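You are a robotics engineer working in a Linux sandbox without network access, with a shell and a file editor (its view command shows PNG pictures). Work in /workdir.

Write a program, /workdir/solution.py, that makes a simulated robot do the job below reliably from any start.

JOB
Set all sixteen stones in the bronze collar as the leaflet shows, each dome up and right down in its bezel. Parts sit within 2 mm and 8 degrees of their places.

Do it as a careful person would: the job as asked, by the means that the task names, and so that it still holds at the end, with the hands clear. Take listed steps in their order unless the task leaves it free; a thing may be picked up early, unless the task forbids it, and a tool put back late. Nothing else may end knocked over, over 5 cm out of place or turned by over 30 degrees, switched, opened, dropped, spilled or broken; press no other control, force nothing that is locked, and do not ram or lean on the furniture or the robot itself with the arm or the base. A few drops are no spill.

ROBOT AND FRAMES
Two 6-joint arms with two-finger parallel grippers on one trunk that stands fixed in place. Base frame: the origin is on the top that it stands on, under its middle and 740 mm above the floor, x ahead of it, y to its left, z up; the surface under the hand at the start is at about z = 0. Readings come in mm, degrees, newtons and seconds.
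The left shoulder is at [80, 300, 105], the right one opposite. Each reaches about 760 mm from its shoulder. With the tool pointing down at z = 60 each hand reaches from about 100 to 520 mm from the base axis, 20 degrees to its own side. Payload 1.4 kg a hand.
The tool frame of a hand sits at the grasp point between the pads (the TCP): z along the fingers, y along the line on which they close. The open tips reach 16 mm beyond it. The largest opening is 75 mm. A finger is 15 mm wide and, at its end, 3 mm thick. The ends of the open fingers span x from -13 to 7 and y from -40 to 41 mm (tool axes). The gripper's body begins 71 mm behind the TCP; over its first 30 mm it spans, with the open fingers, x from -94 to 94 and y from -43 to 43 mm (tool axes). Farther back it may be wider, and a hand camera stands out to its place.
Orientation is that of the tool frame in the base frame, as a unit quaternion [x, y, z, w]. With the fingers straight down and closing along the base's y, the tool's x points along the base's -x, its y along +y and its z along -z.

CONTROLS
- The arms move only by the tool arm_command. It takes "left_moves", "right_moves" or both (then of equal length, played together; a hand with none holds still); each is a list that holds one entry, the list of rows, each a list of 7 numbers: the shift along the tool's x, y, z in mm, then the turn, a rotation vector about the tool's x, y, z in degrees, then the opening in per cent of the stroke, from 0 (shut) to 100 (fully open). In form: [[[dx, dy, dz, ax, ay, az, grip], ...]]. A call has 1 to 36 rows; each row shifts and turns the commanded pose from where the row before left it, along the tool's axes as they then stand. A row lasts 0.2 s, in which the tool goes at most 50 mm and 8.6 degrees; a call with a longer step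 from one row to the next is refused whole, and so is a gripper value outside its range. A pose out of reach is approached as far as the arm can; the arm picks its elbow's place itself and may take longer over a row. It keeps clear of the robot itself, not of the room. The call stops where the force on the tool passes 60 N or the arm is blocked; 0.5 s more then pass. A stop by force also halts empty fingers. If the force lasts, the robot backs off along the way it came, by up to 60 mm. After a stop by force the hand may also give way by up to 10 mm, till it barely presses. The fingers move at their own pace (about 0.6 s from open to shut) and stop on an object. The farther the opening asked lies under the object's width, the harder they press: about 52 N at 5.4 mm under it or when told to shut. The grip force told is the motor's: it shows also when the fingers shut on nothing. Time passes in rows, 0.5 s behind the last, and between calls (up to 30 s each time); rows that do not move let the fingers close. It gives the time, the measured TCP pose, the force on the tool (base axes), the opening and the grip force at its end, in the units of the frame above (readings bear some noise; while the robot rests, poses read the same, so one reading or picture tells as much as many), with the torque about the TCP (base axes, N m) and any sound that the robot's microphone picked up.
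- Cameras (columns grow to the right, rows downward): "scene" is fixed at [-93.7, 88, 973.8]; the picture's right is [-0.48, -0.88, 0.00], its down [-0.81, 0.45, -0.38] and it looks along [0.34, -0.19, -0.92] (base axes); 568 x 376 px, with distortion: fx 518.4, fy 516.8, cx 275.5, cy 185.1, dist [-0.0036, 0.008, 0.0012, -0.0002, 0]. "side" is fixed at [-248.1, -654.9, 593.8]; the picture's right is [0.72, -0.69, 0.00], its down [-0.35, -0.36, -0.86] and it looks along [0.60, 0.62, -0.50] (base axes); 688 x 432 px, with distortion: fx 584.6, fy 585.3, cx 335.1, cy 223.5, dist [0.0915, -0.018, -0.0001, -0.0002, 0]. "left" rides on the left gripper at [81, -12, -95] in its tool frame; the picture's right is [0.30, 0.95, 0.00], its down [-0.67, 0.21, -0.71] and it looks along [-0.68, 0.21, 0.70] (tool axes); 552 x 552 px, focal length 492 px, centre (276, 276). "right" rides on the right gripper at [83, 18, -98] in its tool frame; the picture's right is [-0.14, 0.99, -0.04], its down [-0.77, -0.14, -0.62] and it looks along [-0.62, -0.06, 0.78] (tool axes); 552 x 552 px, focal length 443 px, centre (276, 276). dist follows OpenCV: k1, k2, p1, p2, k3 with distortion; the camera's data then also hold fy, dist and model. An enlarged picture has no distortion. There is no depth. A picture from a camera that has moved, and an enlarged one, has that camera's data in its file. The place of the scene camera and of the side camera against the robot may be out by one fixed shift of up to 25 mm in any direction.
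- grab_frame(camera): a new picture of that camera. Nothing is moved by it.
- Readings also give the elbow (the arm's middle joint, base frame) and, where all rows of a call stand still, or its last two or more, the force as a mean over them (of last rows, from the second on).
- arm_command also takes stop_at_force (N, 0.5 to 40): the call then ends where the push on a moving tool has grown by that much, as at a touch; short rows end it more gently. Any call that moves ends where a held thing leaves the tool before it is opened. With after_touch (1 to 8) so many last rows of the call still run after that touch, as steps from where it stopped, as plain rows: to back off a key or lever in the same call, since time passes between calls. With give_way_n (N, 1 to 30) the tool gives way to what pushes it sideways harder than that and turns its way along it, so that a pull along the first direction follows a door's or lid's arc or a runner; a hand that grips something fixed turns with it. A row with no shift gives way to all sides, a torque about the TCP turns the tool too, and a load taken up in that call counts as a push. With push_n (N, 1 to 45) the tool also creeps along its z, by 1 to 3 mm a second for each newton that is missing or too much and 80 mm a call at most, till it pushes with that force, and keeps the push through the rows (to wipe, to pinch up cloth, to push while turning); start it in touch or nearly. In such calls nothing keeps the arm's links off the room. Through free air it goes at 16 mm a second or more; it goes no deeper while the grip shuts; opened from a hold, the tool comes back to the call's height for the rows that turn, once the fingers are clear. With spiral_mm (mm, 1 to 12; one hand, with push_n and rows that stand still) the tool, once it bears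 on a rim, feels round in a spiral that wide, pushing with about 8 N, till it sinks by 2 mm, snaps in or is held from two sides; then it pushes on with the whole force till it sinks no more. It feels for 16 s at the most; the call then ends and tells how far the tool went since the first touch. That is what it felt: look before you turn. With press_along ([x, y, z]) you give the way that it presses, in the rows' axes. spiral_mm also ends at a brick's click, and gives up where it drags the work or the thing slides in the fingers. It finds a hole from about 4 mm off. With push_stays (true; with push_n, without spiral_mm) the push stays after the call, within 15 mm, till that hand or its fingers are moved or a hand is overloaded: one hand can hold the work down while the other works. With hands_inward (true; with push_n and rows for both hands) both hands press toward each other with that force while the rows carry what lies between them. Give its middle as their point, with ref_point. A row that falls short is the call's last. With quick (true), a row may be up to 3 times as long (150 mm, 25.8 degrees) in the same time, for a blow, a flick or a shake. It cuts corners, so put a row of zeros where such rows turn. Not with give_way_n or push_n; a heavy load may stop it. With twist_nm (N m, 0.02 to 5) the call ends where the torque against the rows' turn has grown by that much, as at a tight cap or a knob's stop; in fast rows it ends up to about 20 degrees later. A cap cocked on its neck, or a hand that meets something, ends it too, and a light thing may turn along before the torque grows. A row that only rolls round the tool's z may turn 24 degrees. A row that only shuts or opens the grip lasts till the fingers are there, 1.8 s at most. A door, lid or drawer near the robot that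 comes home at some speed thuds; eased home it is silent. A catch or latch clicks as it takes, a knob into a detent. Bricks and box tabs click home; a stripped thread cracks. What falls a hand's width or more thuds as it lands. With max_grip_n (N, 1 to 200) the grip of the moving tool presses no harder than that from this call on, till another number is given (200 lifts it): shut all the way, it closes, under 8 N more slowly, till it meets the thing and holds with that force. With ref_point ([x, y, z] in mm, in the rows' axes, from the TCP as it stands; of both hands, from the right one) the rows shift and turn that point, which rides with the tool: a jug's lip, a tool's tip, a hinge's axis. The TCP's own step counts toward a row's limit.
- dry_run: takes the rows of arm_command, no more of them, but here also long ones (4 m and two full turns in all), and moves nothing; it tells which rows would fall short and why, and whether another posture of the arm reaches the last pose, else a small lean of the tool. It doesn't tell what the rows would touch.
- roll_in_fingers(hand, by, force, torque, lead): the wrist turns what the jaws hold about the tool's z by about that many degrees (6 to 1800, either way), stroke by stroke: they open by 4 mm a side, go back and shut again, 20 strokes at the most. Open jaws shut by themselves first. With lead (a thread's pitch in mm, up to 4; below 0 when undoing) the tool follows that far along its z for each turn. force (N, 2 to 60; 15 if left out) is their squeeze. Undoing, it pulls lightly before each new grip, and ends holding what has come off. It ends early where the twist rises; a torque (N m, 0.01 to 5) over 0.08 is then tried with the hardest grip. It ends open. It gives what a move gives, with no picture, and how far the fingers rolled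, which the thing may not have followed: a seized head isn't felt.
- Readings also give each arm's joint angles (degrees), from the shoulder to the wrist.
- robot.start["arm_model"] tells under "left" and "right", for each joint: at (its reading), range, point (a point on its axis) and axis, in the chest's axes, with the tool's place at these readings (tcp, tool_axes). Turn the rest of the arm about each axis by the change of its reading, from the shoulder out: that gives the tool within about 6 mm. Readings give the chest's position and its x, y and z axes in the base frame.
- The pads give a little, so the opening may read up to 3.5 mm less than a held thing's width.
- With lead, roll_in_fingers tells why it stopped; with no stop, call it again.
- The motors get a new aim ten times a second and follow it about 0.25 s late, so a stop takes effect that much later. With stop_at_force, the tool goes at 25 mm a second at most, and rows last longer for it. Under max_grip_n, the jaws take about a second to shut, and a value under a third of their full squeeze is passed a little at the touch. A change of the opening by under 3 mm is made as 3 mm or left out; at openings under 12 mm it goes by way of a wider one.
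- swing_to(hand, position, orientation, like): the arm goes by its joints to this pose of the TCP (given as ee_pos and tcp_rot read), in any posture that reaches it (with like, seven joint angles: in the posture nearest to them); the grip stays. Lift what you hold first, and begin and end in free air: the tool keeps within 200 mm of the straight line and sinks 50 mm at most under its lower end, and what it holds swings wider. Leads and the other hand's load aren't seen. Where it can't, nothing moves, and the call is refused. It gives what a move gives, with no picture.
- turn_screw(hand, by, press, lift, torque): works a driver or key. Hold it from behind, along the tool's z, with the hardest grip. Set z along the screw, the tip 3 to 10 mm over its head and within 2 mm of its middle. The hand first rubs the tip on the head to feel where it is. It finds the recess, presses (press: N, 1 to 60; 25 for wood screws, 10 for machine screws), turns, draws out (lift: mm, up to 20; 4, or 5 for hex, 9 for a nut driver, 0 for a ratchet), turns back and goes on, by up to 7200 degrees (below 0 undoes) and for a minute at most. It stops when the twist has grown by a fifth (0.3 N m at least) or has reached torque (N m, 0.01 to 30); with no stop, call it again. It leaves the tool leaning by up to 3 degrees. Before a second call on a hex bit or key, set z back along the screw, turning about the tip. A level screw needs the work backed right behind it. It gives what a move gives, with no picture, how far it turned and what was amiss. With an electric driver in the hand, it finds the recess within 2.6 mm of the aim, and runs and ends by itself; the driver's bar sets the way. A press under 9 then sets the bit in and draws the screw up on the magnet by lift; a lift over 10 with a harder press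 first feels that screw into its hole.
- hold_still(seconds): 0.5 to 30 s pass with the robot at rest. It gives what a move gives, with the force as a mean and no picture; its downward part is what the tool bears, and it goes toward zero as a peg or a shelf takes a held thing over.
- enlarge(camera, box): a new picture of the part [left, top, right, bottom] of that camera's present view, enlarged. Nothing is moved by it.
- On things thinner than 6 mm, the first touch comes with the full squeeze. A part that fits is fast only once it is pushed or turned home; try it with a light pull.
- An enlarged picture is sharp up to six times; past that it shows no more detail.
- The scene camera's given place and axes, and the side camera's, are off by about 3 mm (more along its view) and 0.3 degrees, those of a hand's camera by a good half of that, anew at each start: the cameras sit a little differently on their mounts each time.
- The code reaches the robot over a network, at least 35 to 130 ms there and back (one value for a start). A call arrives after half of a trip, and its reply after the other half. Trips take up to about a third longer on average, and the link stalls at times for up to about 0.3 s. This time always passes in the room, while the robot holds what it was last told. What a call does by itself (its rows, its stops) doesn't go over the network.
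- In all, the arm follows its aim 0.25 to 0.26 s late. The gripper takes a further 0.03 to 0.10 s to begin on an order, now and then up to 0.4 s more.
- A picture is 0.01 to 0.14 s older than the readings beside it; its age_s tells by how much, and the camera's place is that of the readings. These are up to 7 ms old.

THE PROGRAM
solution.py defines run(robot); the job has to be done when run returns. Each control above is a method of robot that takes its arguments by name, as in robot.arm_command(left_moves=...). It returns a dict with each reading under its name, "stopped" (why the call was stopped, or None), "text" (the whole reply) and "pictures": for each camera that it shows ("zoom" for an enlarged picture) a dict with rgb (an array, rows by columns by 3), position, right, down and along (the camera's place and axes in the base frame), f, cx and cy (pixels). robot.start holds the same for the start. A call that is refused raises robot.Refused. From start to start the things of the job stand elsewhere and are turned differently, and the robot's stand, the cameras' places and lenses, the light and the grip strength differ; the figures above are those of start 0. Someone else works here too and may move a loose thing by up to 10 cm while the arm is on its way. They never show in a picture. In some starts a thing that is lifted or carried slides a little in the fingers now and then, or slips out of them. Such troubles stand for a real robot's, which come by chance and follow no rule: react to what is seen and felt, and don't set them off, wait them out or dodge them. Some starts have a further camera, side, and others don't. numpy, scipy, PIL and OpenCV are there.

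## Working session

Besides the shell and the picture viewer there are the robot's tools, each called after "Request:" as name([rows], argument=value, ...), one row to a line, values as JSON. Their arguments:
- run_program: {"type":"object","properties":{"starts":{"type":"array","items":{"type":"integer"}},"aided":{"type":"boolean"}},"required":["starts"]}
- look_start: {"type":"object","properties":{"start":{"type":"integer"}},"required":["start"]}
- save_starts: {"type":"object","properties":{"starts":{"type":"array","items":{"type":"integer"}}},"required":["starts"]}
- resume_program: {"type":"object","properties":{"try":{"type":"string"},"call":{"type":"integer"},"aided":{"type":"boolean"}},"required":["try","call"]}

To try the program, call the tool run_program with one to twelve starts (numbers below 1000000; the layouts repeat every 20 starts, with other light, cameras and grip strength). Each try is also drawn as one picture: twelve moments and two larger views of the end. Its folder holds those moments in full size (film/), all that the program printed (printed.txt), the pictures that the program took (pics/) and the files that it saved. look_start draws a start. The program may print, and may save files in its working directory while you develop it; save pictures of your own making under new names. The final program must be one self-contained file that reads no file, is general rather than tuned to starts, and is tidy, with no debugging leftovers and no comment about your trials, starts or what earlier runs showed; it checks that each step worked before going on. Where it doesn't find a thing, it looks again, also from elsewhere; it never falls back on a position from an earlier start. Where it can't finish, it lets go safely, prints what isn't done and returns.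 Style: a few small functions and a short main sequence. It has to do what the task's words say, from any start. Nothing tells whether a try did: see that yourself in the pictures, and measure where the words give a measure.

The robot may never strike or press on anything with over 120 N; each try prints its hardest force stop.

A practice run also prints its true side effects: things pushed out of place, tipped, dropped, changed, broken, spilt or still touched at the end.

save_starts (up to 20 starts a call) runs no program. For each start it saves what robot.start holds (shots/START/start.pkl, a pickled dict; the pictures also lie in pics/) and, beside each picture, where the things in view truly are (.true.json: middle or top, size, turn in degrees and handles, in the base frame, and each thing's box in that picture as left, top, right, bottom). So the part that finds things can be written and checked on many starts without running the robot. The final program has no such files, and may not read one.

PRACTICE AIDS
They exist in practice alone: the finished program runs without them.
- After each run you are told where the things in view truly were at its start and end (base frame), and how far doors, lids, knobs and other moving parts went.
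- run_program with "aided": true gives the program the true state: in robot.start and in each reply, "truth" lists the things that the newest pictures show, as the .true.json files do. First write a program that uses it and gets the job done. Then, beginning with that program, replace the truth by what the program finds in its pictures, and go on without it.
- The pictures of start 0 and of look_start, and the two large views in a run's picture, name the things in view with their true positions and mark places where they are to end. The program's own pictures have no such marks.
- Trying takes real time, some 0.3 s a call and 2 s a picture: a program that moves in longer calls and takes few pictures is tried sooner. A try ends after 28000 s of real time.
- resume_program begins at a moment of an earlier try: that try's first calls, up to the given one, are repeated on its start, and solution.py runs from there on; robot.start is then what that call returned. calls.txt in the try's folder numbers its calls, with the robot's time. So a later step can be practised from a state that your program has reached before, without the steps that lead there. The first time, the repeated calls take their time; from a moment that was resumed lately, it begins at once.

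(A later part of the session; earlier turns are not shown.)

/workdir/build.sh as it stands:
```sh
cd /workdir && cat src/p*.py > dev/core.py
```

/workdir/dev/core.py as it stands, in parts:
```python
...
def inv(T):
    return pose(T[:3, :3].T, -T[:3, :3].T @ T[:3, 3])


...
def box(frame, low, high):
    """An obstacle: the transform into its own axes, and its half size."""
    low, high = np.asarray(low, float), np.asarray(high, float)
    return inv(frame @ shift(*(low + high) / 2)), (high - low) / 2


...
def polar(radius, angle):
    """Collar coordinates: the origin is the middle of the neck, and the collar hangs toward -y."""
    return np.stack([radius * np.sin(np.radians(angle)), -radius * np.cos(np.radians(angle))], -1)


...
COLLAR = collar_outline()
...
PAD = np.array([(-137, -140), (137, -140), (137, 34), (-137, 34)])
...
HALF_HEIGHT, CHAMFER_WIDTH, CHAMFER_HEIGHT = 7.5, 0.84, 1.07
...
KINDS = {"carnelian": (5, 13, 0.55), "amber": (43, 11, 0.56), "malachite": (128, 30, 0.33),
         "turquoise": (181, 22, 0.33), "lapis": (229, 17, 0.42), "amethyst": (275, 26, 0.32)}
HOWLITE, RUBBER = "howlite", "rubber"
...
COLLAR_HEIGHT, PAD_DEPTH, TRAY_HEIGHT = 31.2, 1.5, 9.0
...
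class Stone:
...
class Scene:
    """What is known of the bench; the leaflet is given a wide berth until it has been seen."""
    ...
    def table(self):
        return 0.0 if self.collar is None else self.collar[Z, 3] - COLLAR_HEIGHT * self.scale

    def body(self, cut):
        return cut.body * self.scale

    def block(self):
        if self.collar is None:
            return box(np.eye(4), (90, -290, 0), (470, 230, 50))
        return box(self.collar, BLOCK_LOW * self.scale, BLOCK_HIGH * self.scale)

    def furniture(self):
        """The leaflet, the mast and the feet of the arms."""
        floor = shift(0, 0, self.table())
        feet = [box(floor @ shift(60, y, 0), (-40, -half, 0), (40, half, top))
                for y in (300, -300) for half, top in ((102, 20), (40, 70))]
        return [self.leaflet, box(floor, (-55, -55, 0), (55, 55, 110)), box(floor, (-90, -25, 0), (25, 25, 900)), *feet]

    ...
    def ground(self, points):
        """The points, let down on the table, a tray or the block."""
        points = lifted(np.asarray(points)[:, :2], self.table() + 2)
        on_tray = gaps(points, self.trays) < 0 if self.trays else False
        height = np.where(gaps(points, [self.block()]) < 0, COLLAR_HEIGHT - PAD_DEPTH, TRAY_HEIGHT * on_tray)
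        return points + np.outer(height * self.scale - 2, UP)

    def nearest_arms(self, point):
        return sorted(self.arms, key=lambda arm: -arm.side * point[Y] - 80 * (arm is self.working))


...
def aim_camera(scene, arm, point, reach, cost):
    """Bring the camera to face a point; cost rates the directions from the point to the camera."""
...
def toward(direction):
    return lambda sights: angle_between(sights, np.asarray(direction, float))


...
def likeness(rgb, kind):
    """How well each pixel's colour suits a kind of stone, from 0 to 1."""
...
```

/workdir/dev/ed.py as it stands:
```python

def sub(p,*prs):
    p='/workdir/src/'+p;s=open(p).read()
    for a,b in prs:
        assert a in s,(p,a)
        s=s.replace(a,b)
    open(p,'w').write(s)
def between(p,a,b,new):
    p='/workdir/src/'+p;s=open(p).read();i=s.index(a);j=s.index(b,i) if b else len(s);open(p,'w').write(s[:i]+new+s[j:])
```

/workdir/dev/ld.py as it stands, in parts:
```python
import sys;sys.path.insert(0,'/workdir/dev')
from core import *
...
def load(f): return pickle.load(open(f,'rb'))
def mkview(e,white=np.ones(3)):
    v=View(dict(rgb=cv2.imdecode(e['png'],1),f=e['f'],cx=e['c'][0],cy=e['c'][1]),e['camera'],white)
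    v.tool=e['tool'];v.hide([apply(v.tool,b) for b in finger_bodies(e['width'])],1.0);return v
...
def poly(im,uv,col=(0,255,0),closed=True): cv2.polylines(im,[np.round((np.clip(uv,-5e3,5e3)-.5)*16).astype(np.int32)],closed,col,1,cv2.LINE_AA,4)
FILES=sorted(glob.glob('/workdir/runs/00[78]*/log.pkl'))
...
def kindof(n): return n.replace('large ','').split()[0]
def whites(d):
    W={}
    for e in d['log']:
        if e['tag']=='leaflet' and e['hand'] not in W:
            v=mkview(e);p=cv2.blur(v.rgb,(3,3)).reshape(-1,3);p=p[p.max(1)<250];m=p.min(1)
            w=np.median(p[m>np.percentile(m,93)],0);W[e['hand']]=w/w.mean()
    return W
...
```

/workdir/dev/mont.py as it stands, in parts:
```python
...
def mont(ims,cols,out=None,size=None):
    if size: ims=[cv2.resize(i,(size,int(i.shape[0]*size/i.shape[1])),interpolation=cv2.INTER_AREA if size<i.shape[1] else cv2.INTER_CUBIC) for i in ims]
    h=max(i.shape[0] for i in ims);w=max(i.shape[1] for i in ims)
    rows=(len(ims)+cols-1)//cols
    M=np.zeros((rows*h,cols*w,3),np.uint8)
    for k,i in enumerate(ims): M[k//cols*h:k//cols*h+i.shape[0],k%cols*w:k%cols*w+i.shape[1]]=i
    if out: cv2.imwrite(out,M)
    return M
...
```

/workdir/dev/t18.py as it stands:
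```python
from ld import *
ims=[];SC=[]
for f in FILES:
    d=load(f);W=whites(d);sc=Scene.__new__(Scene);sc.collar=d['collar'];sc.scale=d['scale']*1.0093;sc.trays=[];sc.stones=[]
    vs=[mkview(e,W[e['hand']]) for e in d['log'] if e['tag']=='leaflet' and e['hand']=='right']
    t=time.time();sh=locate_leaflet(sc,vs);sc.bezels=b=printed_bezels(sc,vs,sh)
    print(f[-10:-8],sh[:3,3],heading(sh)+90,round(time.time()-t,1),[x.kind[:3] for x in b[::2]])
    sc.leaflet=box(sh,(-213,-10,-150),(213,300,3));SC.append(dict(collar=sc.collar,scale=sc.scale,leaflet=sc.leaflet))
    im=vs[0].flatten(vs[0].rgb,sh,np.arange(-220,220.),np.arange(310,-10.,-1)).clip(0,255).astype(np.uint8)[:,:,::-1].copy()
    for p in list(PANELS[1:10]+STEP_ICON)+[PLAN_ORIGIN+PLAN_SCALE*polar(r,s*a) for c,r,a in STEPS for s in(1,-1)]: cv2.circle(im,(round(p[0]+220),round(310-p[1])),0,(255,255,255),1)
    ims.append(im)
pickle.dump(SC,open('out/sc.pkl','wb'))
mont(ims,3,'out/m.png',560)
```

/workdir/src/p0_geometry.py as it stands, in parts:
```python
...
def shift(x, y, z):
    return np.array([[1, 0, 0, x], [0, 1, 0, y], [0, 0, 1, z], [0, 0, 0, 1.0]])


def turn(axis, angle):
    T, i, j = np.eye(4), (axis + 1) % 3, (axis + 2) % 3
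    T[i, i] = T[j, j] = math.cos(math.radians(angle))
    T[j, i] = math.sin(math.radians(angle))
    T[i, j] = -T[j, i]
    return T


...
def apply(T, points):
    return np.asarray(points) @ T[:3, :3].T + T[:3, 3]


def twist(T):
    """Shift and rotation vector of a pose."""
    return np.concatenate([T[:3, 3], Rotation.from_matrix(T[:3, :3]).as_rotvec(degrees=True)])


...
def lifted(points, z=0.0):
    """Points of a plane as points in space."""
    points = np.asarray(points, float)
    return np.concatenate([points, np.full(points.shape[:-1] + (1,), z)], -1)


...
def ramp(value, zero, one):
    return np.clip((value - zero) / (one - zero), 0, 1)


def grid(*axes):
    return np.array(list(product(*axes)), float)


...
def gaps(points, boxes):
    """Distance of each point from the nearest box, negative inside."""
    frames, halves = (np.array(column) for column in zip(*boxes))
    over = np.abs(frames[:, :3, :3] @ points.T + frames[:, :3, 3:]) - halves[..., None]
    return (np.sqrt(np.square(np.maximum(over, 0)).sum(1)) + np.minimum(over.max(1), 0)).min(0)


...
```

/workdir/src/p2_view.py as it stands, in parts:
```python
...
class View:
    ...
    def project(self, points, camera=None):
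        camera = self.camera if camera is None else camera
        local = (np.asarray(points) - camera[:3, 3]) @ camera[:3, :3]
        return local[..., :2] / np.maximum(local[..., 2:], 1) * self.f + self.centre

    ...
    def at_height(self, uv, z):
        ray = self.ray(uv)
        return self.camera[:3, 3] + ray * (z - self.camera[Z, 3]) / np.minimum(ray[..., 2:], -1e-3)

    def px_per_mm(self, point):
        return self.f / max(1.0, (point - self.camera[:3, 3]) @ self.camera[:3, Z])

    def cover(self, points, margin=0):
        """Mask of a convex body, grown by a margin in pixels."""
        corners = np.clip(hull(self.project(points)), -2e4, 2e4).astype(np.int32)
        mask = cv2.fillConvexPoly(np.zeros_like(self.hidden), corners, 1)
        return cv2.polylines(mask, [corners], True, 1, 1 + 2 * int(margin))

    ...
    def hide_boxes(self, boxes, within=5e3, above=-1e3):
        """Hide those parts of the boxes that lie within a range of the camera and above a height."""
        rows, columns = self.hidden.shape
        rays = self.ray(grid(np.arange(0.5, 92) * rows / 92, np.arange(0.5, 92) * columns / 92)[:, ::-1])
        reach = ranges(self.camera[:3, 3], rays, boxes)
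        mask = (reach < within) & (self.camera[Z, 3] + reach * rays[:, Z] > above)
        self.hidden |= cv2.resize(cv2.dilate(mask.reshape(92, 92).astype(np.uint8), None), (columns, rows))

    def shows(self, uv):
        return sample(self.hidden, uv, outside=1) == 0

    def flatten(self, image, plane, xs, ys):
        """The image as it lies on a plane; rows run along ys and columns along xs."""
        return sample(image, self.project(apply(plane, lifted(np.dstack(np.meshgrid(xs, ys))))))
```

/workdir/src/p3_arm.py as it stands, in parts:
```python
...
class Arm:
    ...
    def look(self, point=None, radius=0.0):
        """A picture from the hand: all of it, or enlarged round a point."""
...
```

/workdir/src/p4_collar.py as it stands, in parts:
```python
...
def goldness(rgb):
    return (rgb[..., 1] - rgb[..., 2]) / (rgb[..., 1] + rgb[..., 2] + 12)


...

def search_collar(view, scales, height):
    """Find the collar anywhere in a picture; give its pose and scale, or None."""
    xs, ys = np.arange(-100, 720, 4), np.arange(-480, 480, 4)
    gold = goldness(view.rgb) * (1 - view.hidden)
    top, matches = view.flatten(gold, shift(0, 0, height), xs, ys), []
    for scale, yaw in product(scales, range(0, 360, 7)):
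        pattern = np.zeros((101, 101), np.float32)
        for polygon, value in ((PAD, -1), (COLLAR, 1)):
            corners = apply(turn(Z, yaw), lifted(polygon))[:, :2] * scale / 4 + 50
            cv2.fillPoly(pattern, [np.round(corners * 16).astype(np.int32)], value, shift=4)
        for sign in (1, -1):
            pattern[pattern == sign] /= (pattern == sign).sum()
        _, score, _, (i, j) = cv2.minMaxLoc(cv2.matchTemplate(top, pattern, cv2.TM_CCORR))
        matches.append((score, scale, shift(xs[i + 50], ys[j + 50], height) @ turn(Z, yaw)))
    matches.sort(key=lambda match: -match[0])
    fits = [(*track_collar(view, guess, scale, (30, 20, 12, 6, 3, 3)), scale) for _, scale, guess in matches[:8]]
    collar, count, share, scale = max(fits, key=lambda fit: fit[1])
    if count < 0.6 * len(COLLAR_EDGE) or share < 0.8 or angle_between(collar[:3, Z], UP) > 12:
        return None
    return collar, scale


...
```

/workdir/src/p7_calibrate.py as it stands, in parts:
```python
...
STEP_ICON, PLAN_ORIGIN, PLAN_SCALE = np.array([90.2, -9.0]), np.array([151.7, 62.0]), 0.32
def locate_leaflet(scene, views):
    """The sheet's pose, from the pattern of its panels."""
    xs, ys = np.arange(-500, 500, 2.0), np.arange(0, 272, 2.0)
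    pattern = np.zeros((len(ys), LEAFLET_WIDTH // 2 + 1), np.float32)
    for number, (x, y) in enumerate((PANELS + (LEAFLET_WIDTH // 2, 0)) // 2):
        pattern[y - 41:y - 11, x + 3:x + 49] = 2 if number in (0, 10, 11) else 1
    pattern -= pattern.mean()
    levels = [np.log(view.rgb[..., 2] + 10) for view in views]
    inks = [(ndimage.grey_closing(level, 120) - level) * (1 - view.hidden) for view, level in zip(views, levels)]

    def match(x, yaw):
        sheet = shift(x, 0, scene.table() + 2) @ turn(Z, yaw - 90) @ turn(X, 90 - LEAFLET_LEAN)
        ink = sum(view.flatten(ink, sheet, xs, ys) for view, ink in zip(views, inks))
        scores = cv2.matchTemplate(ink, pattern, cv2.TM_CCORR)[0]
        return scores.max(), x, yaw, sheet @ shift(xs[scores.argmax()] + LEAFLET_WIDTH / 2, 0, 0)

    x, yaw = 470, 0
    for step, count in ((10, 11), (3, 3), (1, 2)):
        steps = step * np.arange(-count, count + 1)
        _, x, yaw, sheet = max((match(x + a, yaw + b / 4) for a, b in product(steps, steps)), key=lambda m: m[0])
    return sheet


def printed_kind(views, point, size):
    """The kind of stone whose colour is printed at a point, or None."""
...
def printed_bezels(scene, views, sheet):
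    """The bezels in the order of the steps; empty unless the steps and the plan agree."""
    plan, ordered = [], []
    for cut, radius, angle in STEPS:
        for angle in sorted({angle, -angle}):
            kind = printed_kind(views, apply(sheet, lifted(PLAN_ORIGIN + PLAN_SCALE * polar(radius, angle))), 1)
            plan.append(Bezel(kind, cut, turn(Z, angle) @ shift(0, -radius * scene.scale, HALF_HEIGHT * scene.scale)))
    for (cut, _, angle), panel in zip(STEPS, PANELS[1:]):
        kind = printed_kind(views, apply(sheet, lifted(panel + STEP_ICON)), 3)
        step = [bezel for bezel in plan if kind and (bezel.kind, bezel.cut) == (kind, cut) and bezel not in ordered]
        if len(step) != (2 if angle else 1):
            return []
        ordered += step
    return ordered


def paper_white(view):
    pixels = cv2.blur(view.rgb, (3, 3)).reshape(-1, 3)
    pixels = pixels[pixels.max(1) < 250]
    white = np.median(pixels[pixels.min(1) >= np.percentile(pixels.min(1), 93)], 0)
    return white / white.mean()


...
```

View /workdir/out/m.png

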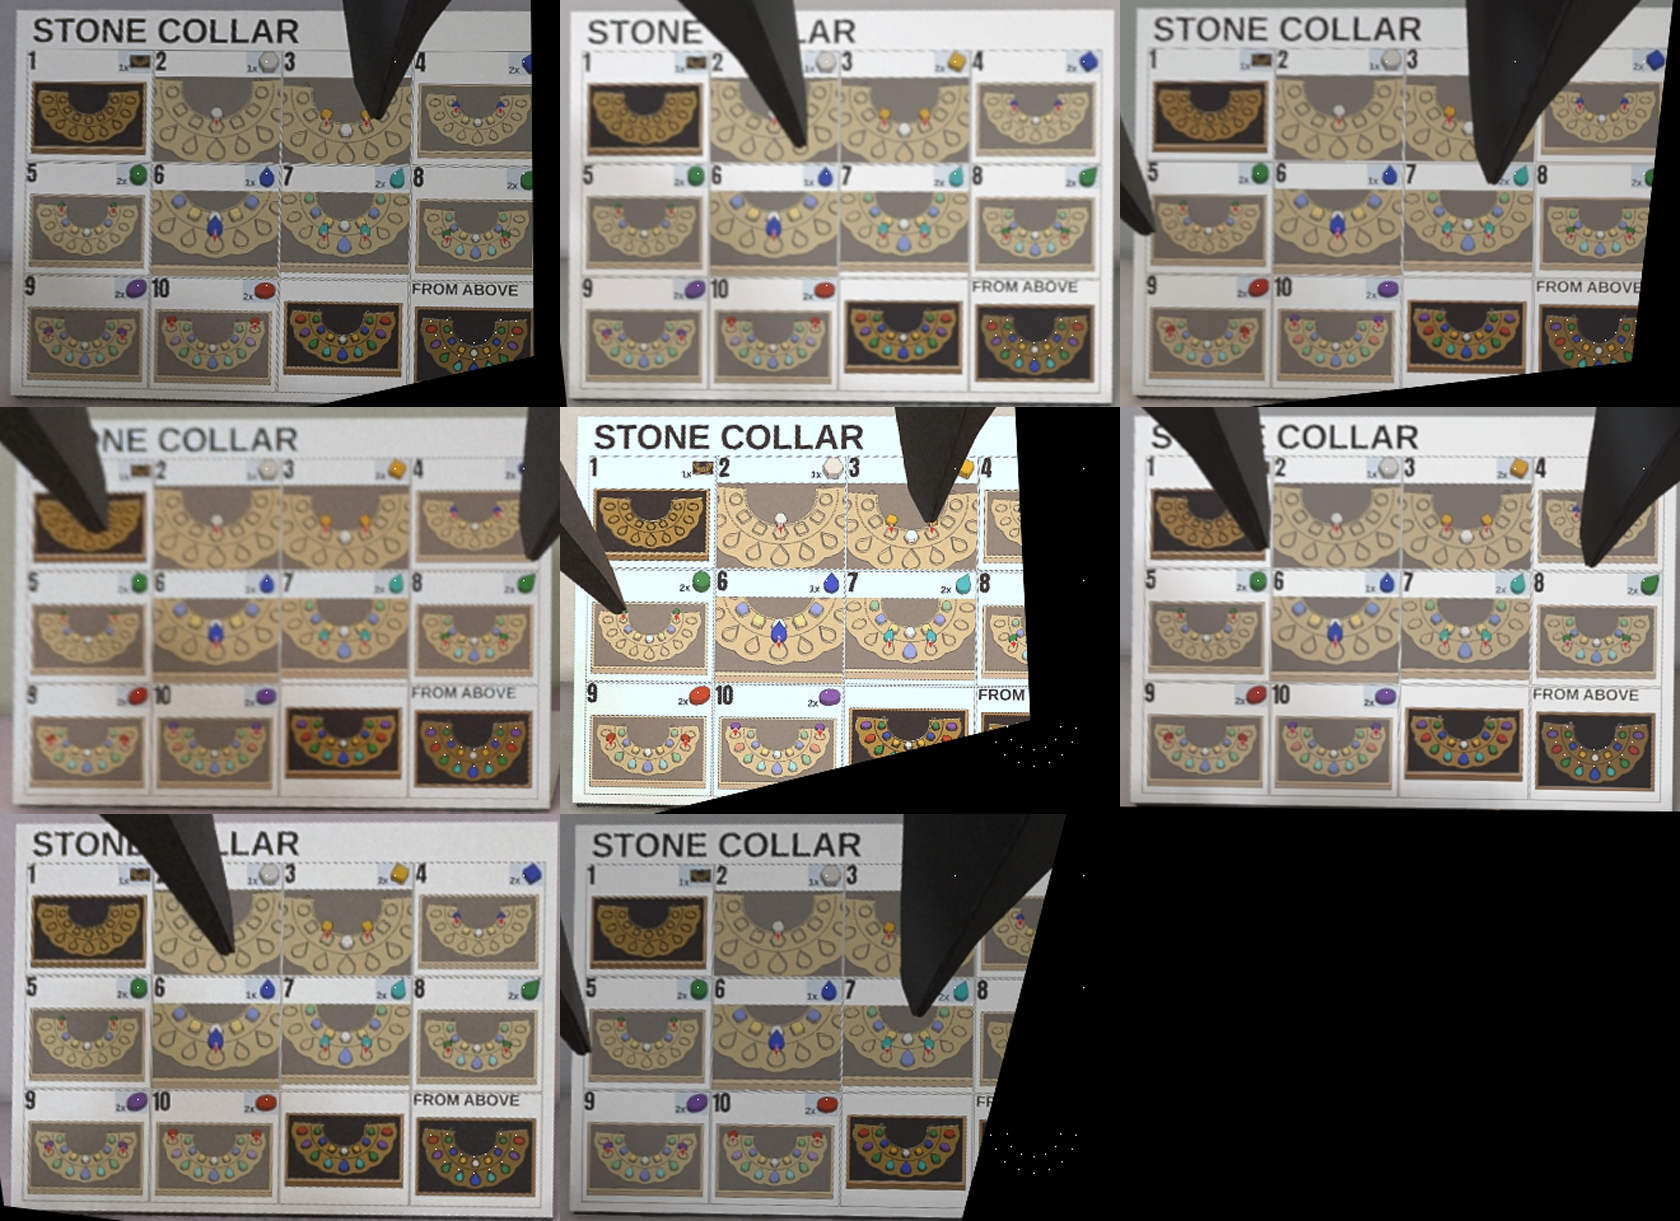

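```bash
cd /workdir && python - <<'E'
import sys;sys.path.insert(0,'/workdir/dev')
from ed import *
between('p4_collar.py','def search_collar','    matches.sort','''def match_collar(view, plane, half, cell, shapes):
    """For each scale and yaw, how well and where the collar's shape matches on a plane."""
    xs = np.arange(-half, half, cell)
    gold = view.flatten(goldness(view.rgb) * (1 - view.hidden), plane, xs, xs)
    for scale, yaw in shapes:
        pattern = np.zeros((101, 101), np.float32)
        for polygon, sign in ((PAD, -1), (COLLAR, 1)):
            corners = apply(turn(Z, yaw), lifted(polygon))[:, :2] * scale / cell + 50
            cv2.fillPoly(pattern, [np.round(corners * 16).astype(np.int32)], sign, shift=4)
        for sign in (1, -1):
            pattern[pattern == sign] /= (pattern == sign).sum()
        _, score, _, (i, j) = cv2.minMaxLoc(cv2.matchTemplate(gold, pattern, cv2.TM_CCORR))
        yield score, scale, plane @ shift(xs[i + 50], xs[j + 50], 0) @ turn(Z, yaw)


def search_collar(view, scales, height):
    """Find the collar anywhere in a picture; give its pose and scale, or None."""
    matches = list(match_collar(view, shift(300, 0, height), 460, 4, product(scales, range(0, 360, 7))))
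''')
sub('p7_calibrate.py',("        pattern[y - 41:y - 11, x + 3:x + 49] = 2 if number in (0, 10, 11) else 1\n","        y += 3 * (number >= 10)\n        pattern[y - 41:y - 11, x + 3:x + 49] = 2 if number in (0, 10, 11) else 1\n"),
("    pixels = pixels[pixels.max(1) < 250]\n",""),
("    plan, ordered = [], []\n","    _, _, drawn = next(match_collar(views[0], sheet @ shift(*PLAN_ORIGIN, 0), 60, 1, [(PLAN_SCALE, 0)]))\n    plan, ordered = [], []\n"),
("printed_kind(views, apply(sheet, lifted(PLAN_ORIGIN + PLAN_SCALE * polar(radius, angle))), 1)","printed_kind(views[:1], apply(drawn, lifted(PLAN_SCALE * polar(radius, angle))), 1)"),
("empty unless the steps and the plan agree.","empty unless these agree with the plan in the first view."),
("((10, 11), (3, 3), (1, 2))","((14, 7), (4, 3), (1, 3))"),("yaw + b / 4","yaw + b / 5"))
E
cat > src/p8_survey.py <<'E'
# ---------------------------------------------------------------- finding the stones

TRAY_HALF = np.array([110.0, 62.0])
GOOD_FIT = 0.42


def survey(scene, near, slant=0.1):
    """Views that together cover the bench, beginning near a point."""
    cells = scene.ground(grid(np.arange(130, 560, 30), np.arange(-510, 511, 30)))
    cells = cells[gaps(cells, scene.furniture()) > 5]
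    cells = cells[np.argsort(np.linalg.norm(cells[:, :2] - near[:2], axis=1))]
    while len(cells):
        close = np.linalg.norm(cells - cells[0], axis=1) < 110
        point = cells[close].mean(0)
        cells = cells[(np.linalg.norm(cells - point, axis=1) > 35) & (np.arange(len(cells)) > 0)]
        for arm, reach in product(scene.nearest_arms(point), (370, 280)):
            if aim_camera(scene, arm, point, reach, toward((-slant, 0, 1))):
                view = arm.look()
                view.hide_boxes(scene.furniture())
                around = cells[:, None] + grid((-22, 22), (-22, 22), (8,))
                cells = cells[~view.shows(view.project(around)).all(1)] if len(cells) else cells
                yield view
                break


def find_trays(scene, views):
    """The two trays, from their thin brown borders."""
    xs, ys, top = np.arange(-60, 700, 2.0), np.arange(-640, 640, 2.0), scene.table() + TRAY_HEIGHT * scene.scale
    lines, counts = 0, 0.1
    for view in views:
        hue, saturation, value = cv2.split(cv2.cvtColor(view.rgb, cv2.COLOR_RGB2HSV))
        brown = (np.abs((hue + 165) % 360 - 180) < 22) & (saturation > 0.25) & (view.hidden == 0)
        line = brown & (value < 0.85 * ndimage.grey_closing(value, 21))
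        lines += view.flatten(np.float32(line), shift(0, 0, top), xs, ys)
        counts += view.flatten(np.float32(view.hidden == 0), shift(0, 0, top), xs, ys)
    cells = lifted(grid(ys, xs)[:, ::-1], top - 1)
    lines *= (gaps(cells, [scene.block()]) > 8).reshape(lines.shape) / counts
    half, trays = TRAY_HALF * scene.scale, []

    def match(yaw):
        corners = apply(turn(Z, yaw), lifted((half - 2) * [(1, 1), (1, -1), (-1, -1), (-1, 1)]))[:, :2] / 2 + 75
        pattern = cv2.polylines(np.zeros((151, 151), np.float32), [np.int32(corners * 16)], True, 1, 1, shift=4)
        _, score, _, (i, j) = cv2.minMaxLoc(cv2.matchTemplate(lines, cv2.blur(pattern, (3, 3)), cv2.TM_CCORR))
        return score / pattern.sum(), shift(xs[i + 75], ys[j + 75], top) @ turn(Z, yaw)

    for _ in range(2):
        score, frame = max(map(match, range(180)), key=lambda m: m[0])
        print(round(score,2),twist(frame)[[0,1,5]],end=' ')
        if score > 0.15:
            trays.append(box(frame, (*-half, -20), (*half, -0.5)))
            lines *= (gaps(cells, trays) > 8).reshape(lines.shape)
    return trays


def spots(scene, view, kind):
    """Blobs that may be stones of this kind: how strong each is, and where it would lie."""
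    middle = view.at_height(view.centre * (1, 0.6), scene.table())
    size = max(1.0, view.px_per_mm(middle))
    smooth = cv2.GaussianBlur(view.rgb, (0, 0), 0.7 * size)
    like = likeness(smooth, kind) * (1 - view.hidden)
    for stone in scene.stones + [Stone(b.kind, b.cut, scene.collar @ b.seat) for b in scene.bezels if b.filled]:
        like *= 1 - view.cover(apply(stone.pose, scene.body(stone.cut)), 2 * size)
    like = cv2.GaussianBlur(like, (0, 0), 3 * size)

    def stands_out(image, rank):
        ring = [np.roll(image, np.int32(step), (0, 1)) for step in polar(17 * size, np.arange(0, 360, 45))]
        return image - np.sort(ring, 0)[rank]

    strength = stands_out(like, 4) * (kind != HOWLITE)
    if kind in (HOWLITE, "amber"):
        level = np.log(cv2.GaussianBlur(smooth[..., 2 if kind == HOWLITE else 0], (0, 0), 2.5 * size) + 10)
        strength = np.maximum(strength, np.clip(2 * stands_out(level, 6), 0, 0.7) * ramp(like, 0.6, 0.85))
    peaks = np.argwhere((strength == ndimage.maximum_filter(strength, int(22 * size))) & (strength > 0.1) & (like > 0.5))
    for row, column in peaks:
        point = middle
        for _ in range(2):
            point = view.at_height((column + 0.5, row + 0.5), scene.ground([point])[0, Z] + HALF_HEIGHT)
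        yield strength[row, column], point


E
sh build.sh; python dev/t18.py
cat > dev/t19.py <<'E'
from ld import *
ims=[];SC=load('out/sc.pkl')
for f,k in zip(FILES,SC):
    d=load(f);W=whites(d);sc=Scene.__new__(Scene);sc.__dict__.update(k);sc.trays=[];sc.stones=[];sc.bezels=[]
    vs=[mkview(e,W[e['hand']]) for e in d['log'] if e['tag']=='survey']
    for v in vs: v.hide_boxes(sc.furniture())
    t=time.time();sc.trays=find_trays(sc,vs);print(round(time.time()-t,1),round(sc.scale,3))
    xs,ys=np.arange(40,560.),np.arange(-520,520.);P=shift(0,0,sc.table()+9)
    A=sum(v.flatten(v.rgb*(1-v.hidden[...,None]),P,xs,ys) for v in vs)/(sum(v.flatten(np.float32(1-v.hidden),P,xs,ys) for v in vs)[...,None]+1e-3)
    im=A.clip(0,255).astype(np.uint8)[:,:,::-1].copy()
    for fr,h in sc.trays+[sc.block()]: poly(im,apply(inv(fr),h*[(1,1,1),(1,-1,1),(-1,-1,1),(-1,1,1)])[:,:2]-(xs[0],ys[0])+.5)
    T=[(kindof(t['name']),apply(d['M'],t['centre'])) for t in d['truth'][1:]]
    for kind in list(KINDS)+[HOWLITE]:
        S=[s for v in vs for s in spots(sc,v,kind)]
        ok=[min(np.linalg.norm(p-q) for k2,q in T if k2==kind)<12 for s,p in S]
        print('  ',kind[:4],sorted(round(float(s),2) for (s,p),o in zip(S,ok) if o)[:4],'F',sorted((round(float(s),2) for (s,p),o in zip(S,ok) if not o),reverse=True)[:4],len(S)-sum(ok),end='')
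        for (s,p),o in zip(S,ok): cv2.circle(im,(int(p[0]-xs[0]),int(p[1]-ys[0])),int(4+16*s),(0,255,0) if o else (0,0,255))
    print();ims.append(im)
mont(ims[1:4]+ims[7:],4,'out/m.png',460)
E
python dev/t19.py
```

```text
t1 [492.43 -31.9    1.73] -4.599999999999994 2.1 []
t0 [451.65  25.78   5.41] 7.3999999999999915 2.1 ['how', 'amb', 'lap', 'mal', 'tur', 'mal', 'ame', 'car']
11 [443.4  -58.     2.04] 0.4000000000000057 2.1 []
13 [505.24  63.86  -1.87] -3.8000000000000114 2.1 ['how', 'amb', 'lap', 'mal', 'tur', 'mal', 'car', 'ame']
16 [444.55 -77.96   1.06] -1.7999999999999972 2.1 []
17 [444.08  -4.    -2.96] 1.2000000000000028 2.1 ['how', 'amb', 'lap', 'mal', 'tur', 'mal', 'car', 'ame']
t3 [475.08  65.99  -3.13] 0.7999999999999972 2.2 ['how', 'amb', 'lap', 'mal', 'tur', 'mal', 'ame', 'car']
t9 [ 459.09 -130.78   -1.98] -7.799999999999997 2.2 []
0.23 [ 314. -302.  174.] 0.2 [344. 218.   0.] 0.9 0.963
   carn [0.89, 0.89] F [] 0   ambe [0.66, 0.8, 0.84] F [0.59, 0.49, 0.45, 0.22] 7   mala [0.83, 0.83, 0.93, 0.95] F [0.81, 0.8] 2   turq [0.91, 0.98] F [] 0   lapi [0.86, 0.87, 0.89, 0.94] F [0.83, 0.67, 0.65, 0.39] 11   amet [0.92, 0.98] F [] 0   howl [0.49] F [0.55, 0.35, 0.33, 0.3] 22
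0.18 [ 318. -292.    9.] 0.17 [256. 200.   8.] 0.9 1.064
   carn [0.75, 0.78, 0.83, 0.85] F [0.88] 1   ambe [0.74, 0.74, 0.77, 0.79] F [0.62, 0.56, 0.54, 0.54] 16   mala [0.79, 0.8, 0.81, 0.89] F [0.86, 0.81] 2   turq [0.96, 0.97, 0.98, 0.98] F [] 0   lapi [0.73, 0.86, 0.87, 0.9] F [0.7, 0.69, 0.65, 0.59] 7   amet [0.98] F [0.95] 1   howl [0.5, 0.59] F [0.7, 0.7, 0.7, 0.7] 223
0.25 [ 258. -254.  170.] 0.21 [298. 246. 172.] 0.8 1.011
   carn [0.82, 0.94, 0.98] F [] 0   ambe [0.67, 0.73, 0.75] F [0.95, 0.92, 0.84, 0.84] 26   mala [0.76, 0.81, 0.86, 0.88] F [] 0   turq [0.89, 0.94, 0.95, 0.98] F [] 0   lapi [0.82, 0.87, 0.89, 0.89] F [0.63] 1   amet [0.88, 0.9, 0.91, 0.96] F [0.56] 1   howl [0.54, 0.7, 0.7, 0.7] F [0.7, 0.7, 0.7, 0.7] 45
0.32 [312. 270.   4.] 0.28 [ 362. -254.    1.] 0.8 0.935
   carn [0.82, 0.83, 0.89, 0.93] F [] 0   ambe [0.77, 0.79, 0.81, 0.84] F [1.0, 1.0, 0.99, 0.98] 16   mala [0.8, 0.8, 0.86, 0.86] F [0.79, 0.68] 2   turq [0.9, 0.93, 0.95, 0.96] F [] 0   lapi [0.85, 0.86, 0.89, 0.93] F [0.93, 0.65, 0.39, 0.27] 4   amet [0.93, 0.93, 0.94, 0.96] F [] 0   howl [0.69] F [0.46, 0.45, 0.41, 0.39] 37
0.16 [270. 154. 171.] 0.12 [ 262. -350.  177.] 0.8 0.962
   carn [0.85] F [0.97] 1   ambe [0.54, 0.56, 0.64] F [0.39, 0.24, 0.18] 3   mala [0.72, 0.88] F [0.72] 1   turq [0.96] F [] 0   lapi [0.86, 0.93, 0.96, 0.96] F [0.96, 0.96, 0.92, 0.89] 15   amet [0.59, 0.94, 0.95, 0.96] F [] 0   howl [] F [0.67, 0.65, 0.62, 0.61] 27
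0.34 [290. 224. 172.] 0.26 [ 300. -290.    0.] 0.9 1.054
   carn [0.85, 0.86, 0.9, 0.94] F [0.8, 0.71] 2   ambe [0.62, 0.7, 0.71, 0.8] F [1.0, 0.92, 0.91, 0.87] 20   mala [0.79, 0.88, 0.89, 0.89] F [0.96, 0.81, 0.76, 0.75] 4   turq [0.89, 0.91, 0.95, 0.95] F [] 0   lapi [0.62, 0.64, 0.86, 0.93] F [0.35, 0.29, 0.27, 0.26] 5   amet [0.74, 0.9, 0.93, 0.95] F [] 0   howl [0.34, 0.6, 0.7, 0.7] F [0.69, 0.69, 0.64, 0.47] 34
0.34 [318. 224. 176.] 0.3 [ 330. -274.    3.] 0.8 1.058
   carn [0.87, 0.96] F [] 0   ambe [0.67, 0.76, 0.83, 0.99] F [0.72, 0.63, 0.59, 0.57] 16   mala [0.68, 0.73, 0.77, 0.8] F [0.81, 0.8] 2   turq [0.64, 0.89, 0.92, 0.93] F [] 0   lapi [0.91, 0.92, 0.93, 0.94] F [1.0, 0.95, 0.88, 0.2] 4   amet [0.96, 0.97, 0.99] F [] 0   howl [0.56, 0.7, 0.7, 0.7] F [0.6, 0.59, 0.37, 0.34] 38
0.17 [360. 136. 175.] 0.15 [ 290. -388.    3.] 0.8 0.928
   carn [0.78, 0.84] F [] 0   ambe [0.87, 0.88, 0.91] F [0.84, 0.81, 0.8, 0.79] 27   mala [0.85, 0.87] F [] 0   turq [0.67, 0.98, 0.99] F [] 0   lapi [0.97, 0.97, 0.97, 0.97] F [0.97, 0.96, 0.95, 0.94] 13   amet [0.91, 0.92, 0.94] F [] 0   howl [0.53] F [0.7, 0.7, 0.46, 0.42] 28
```

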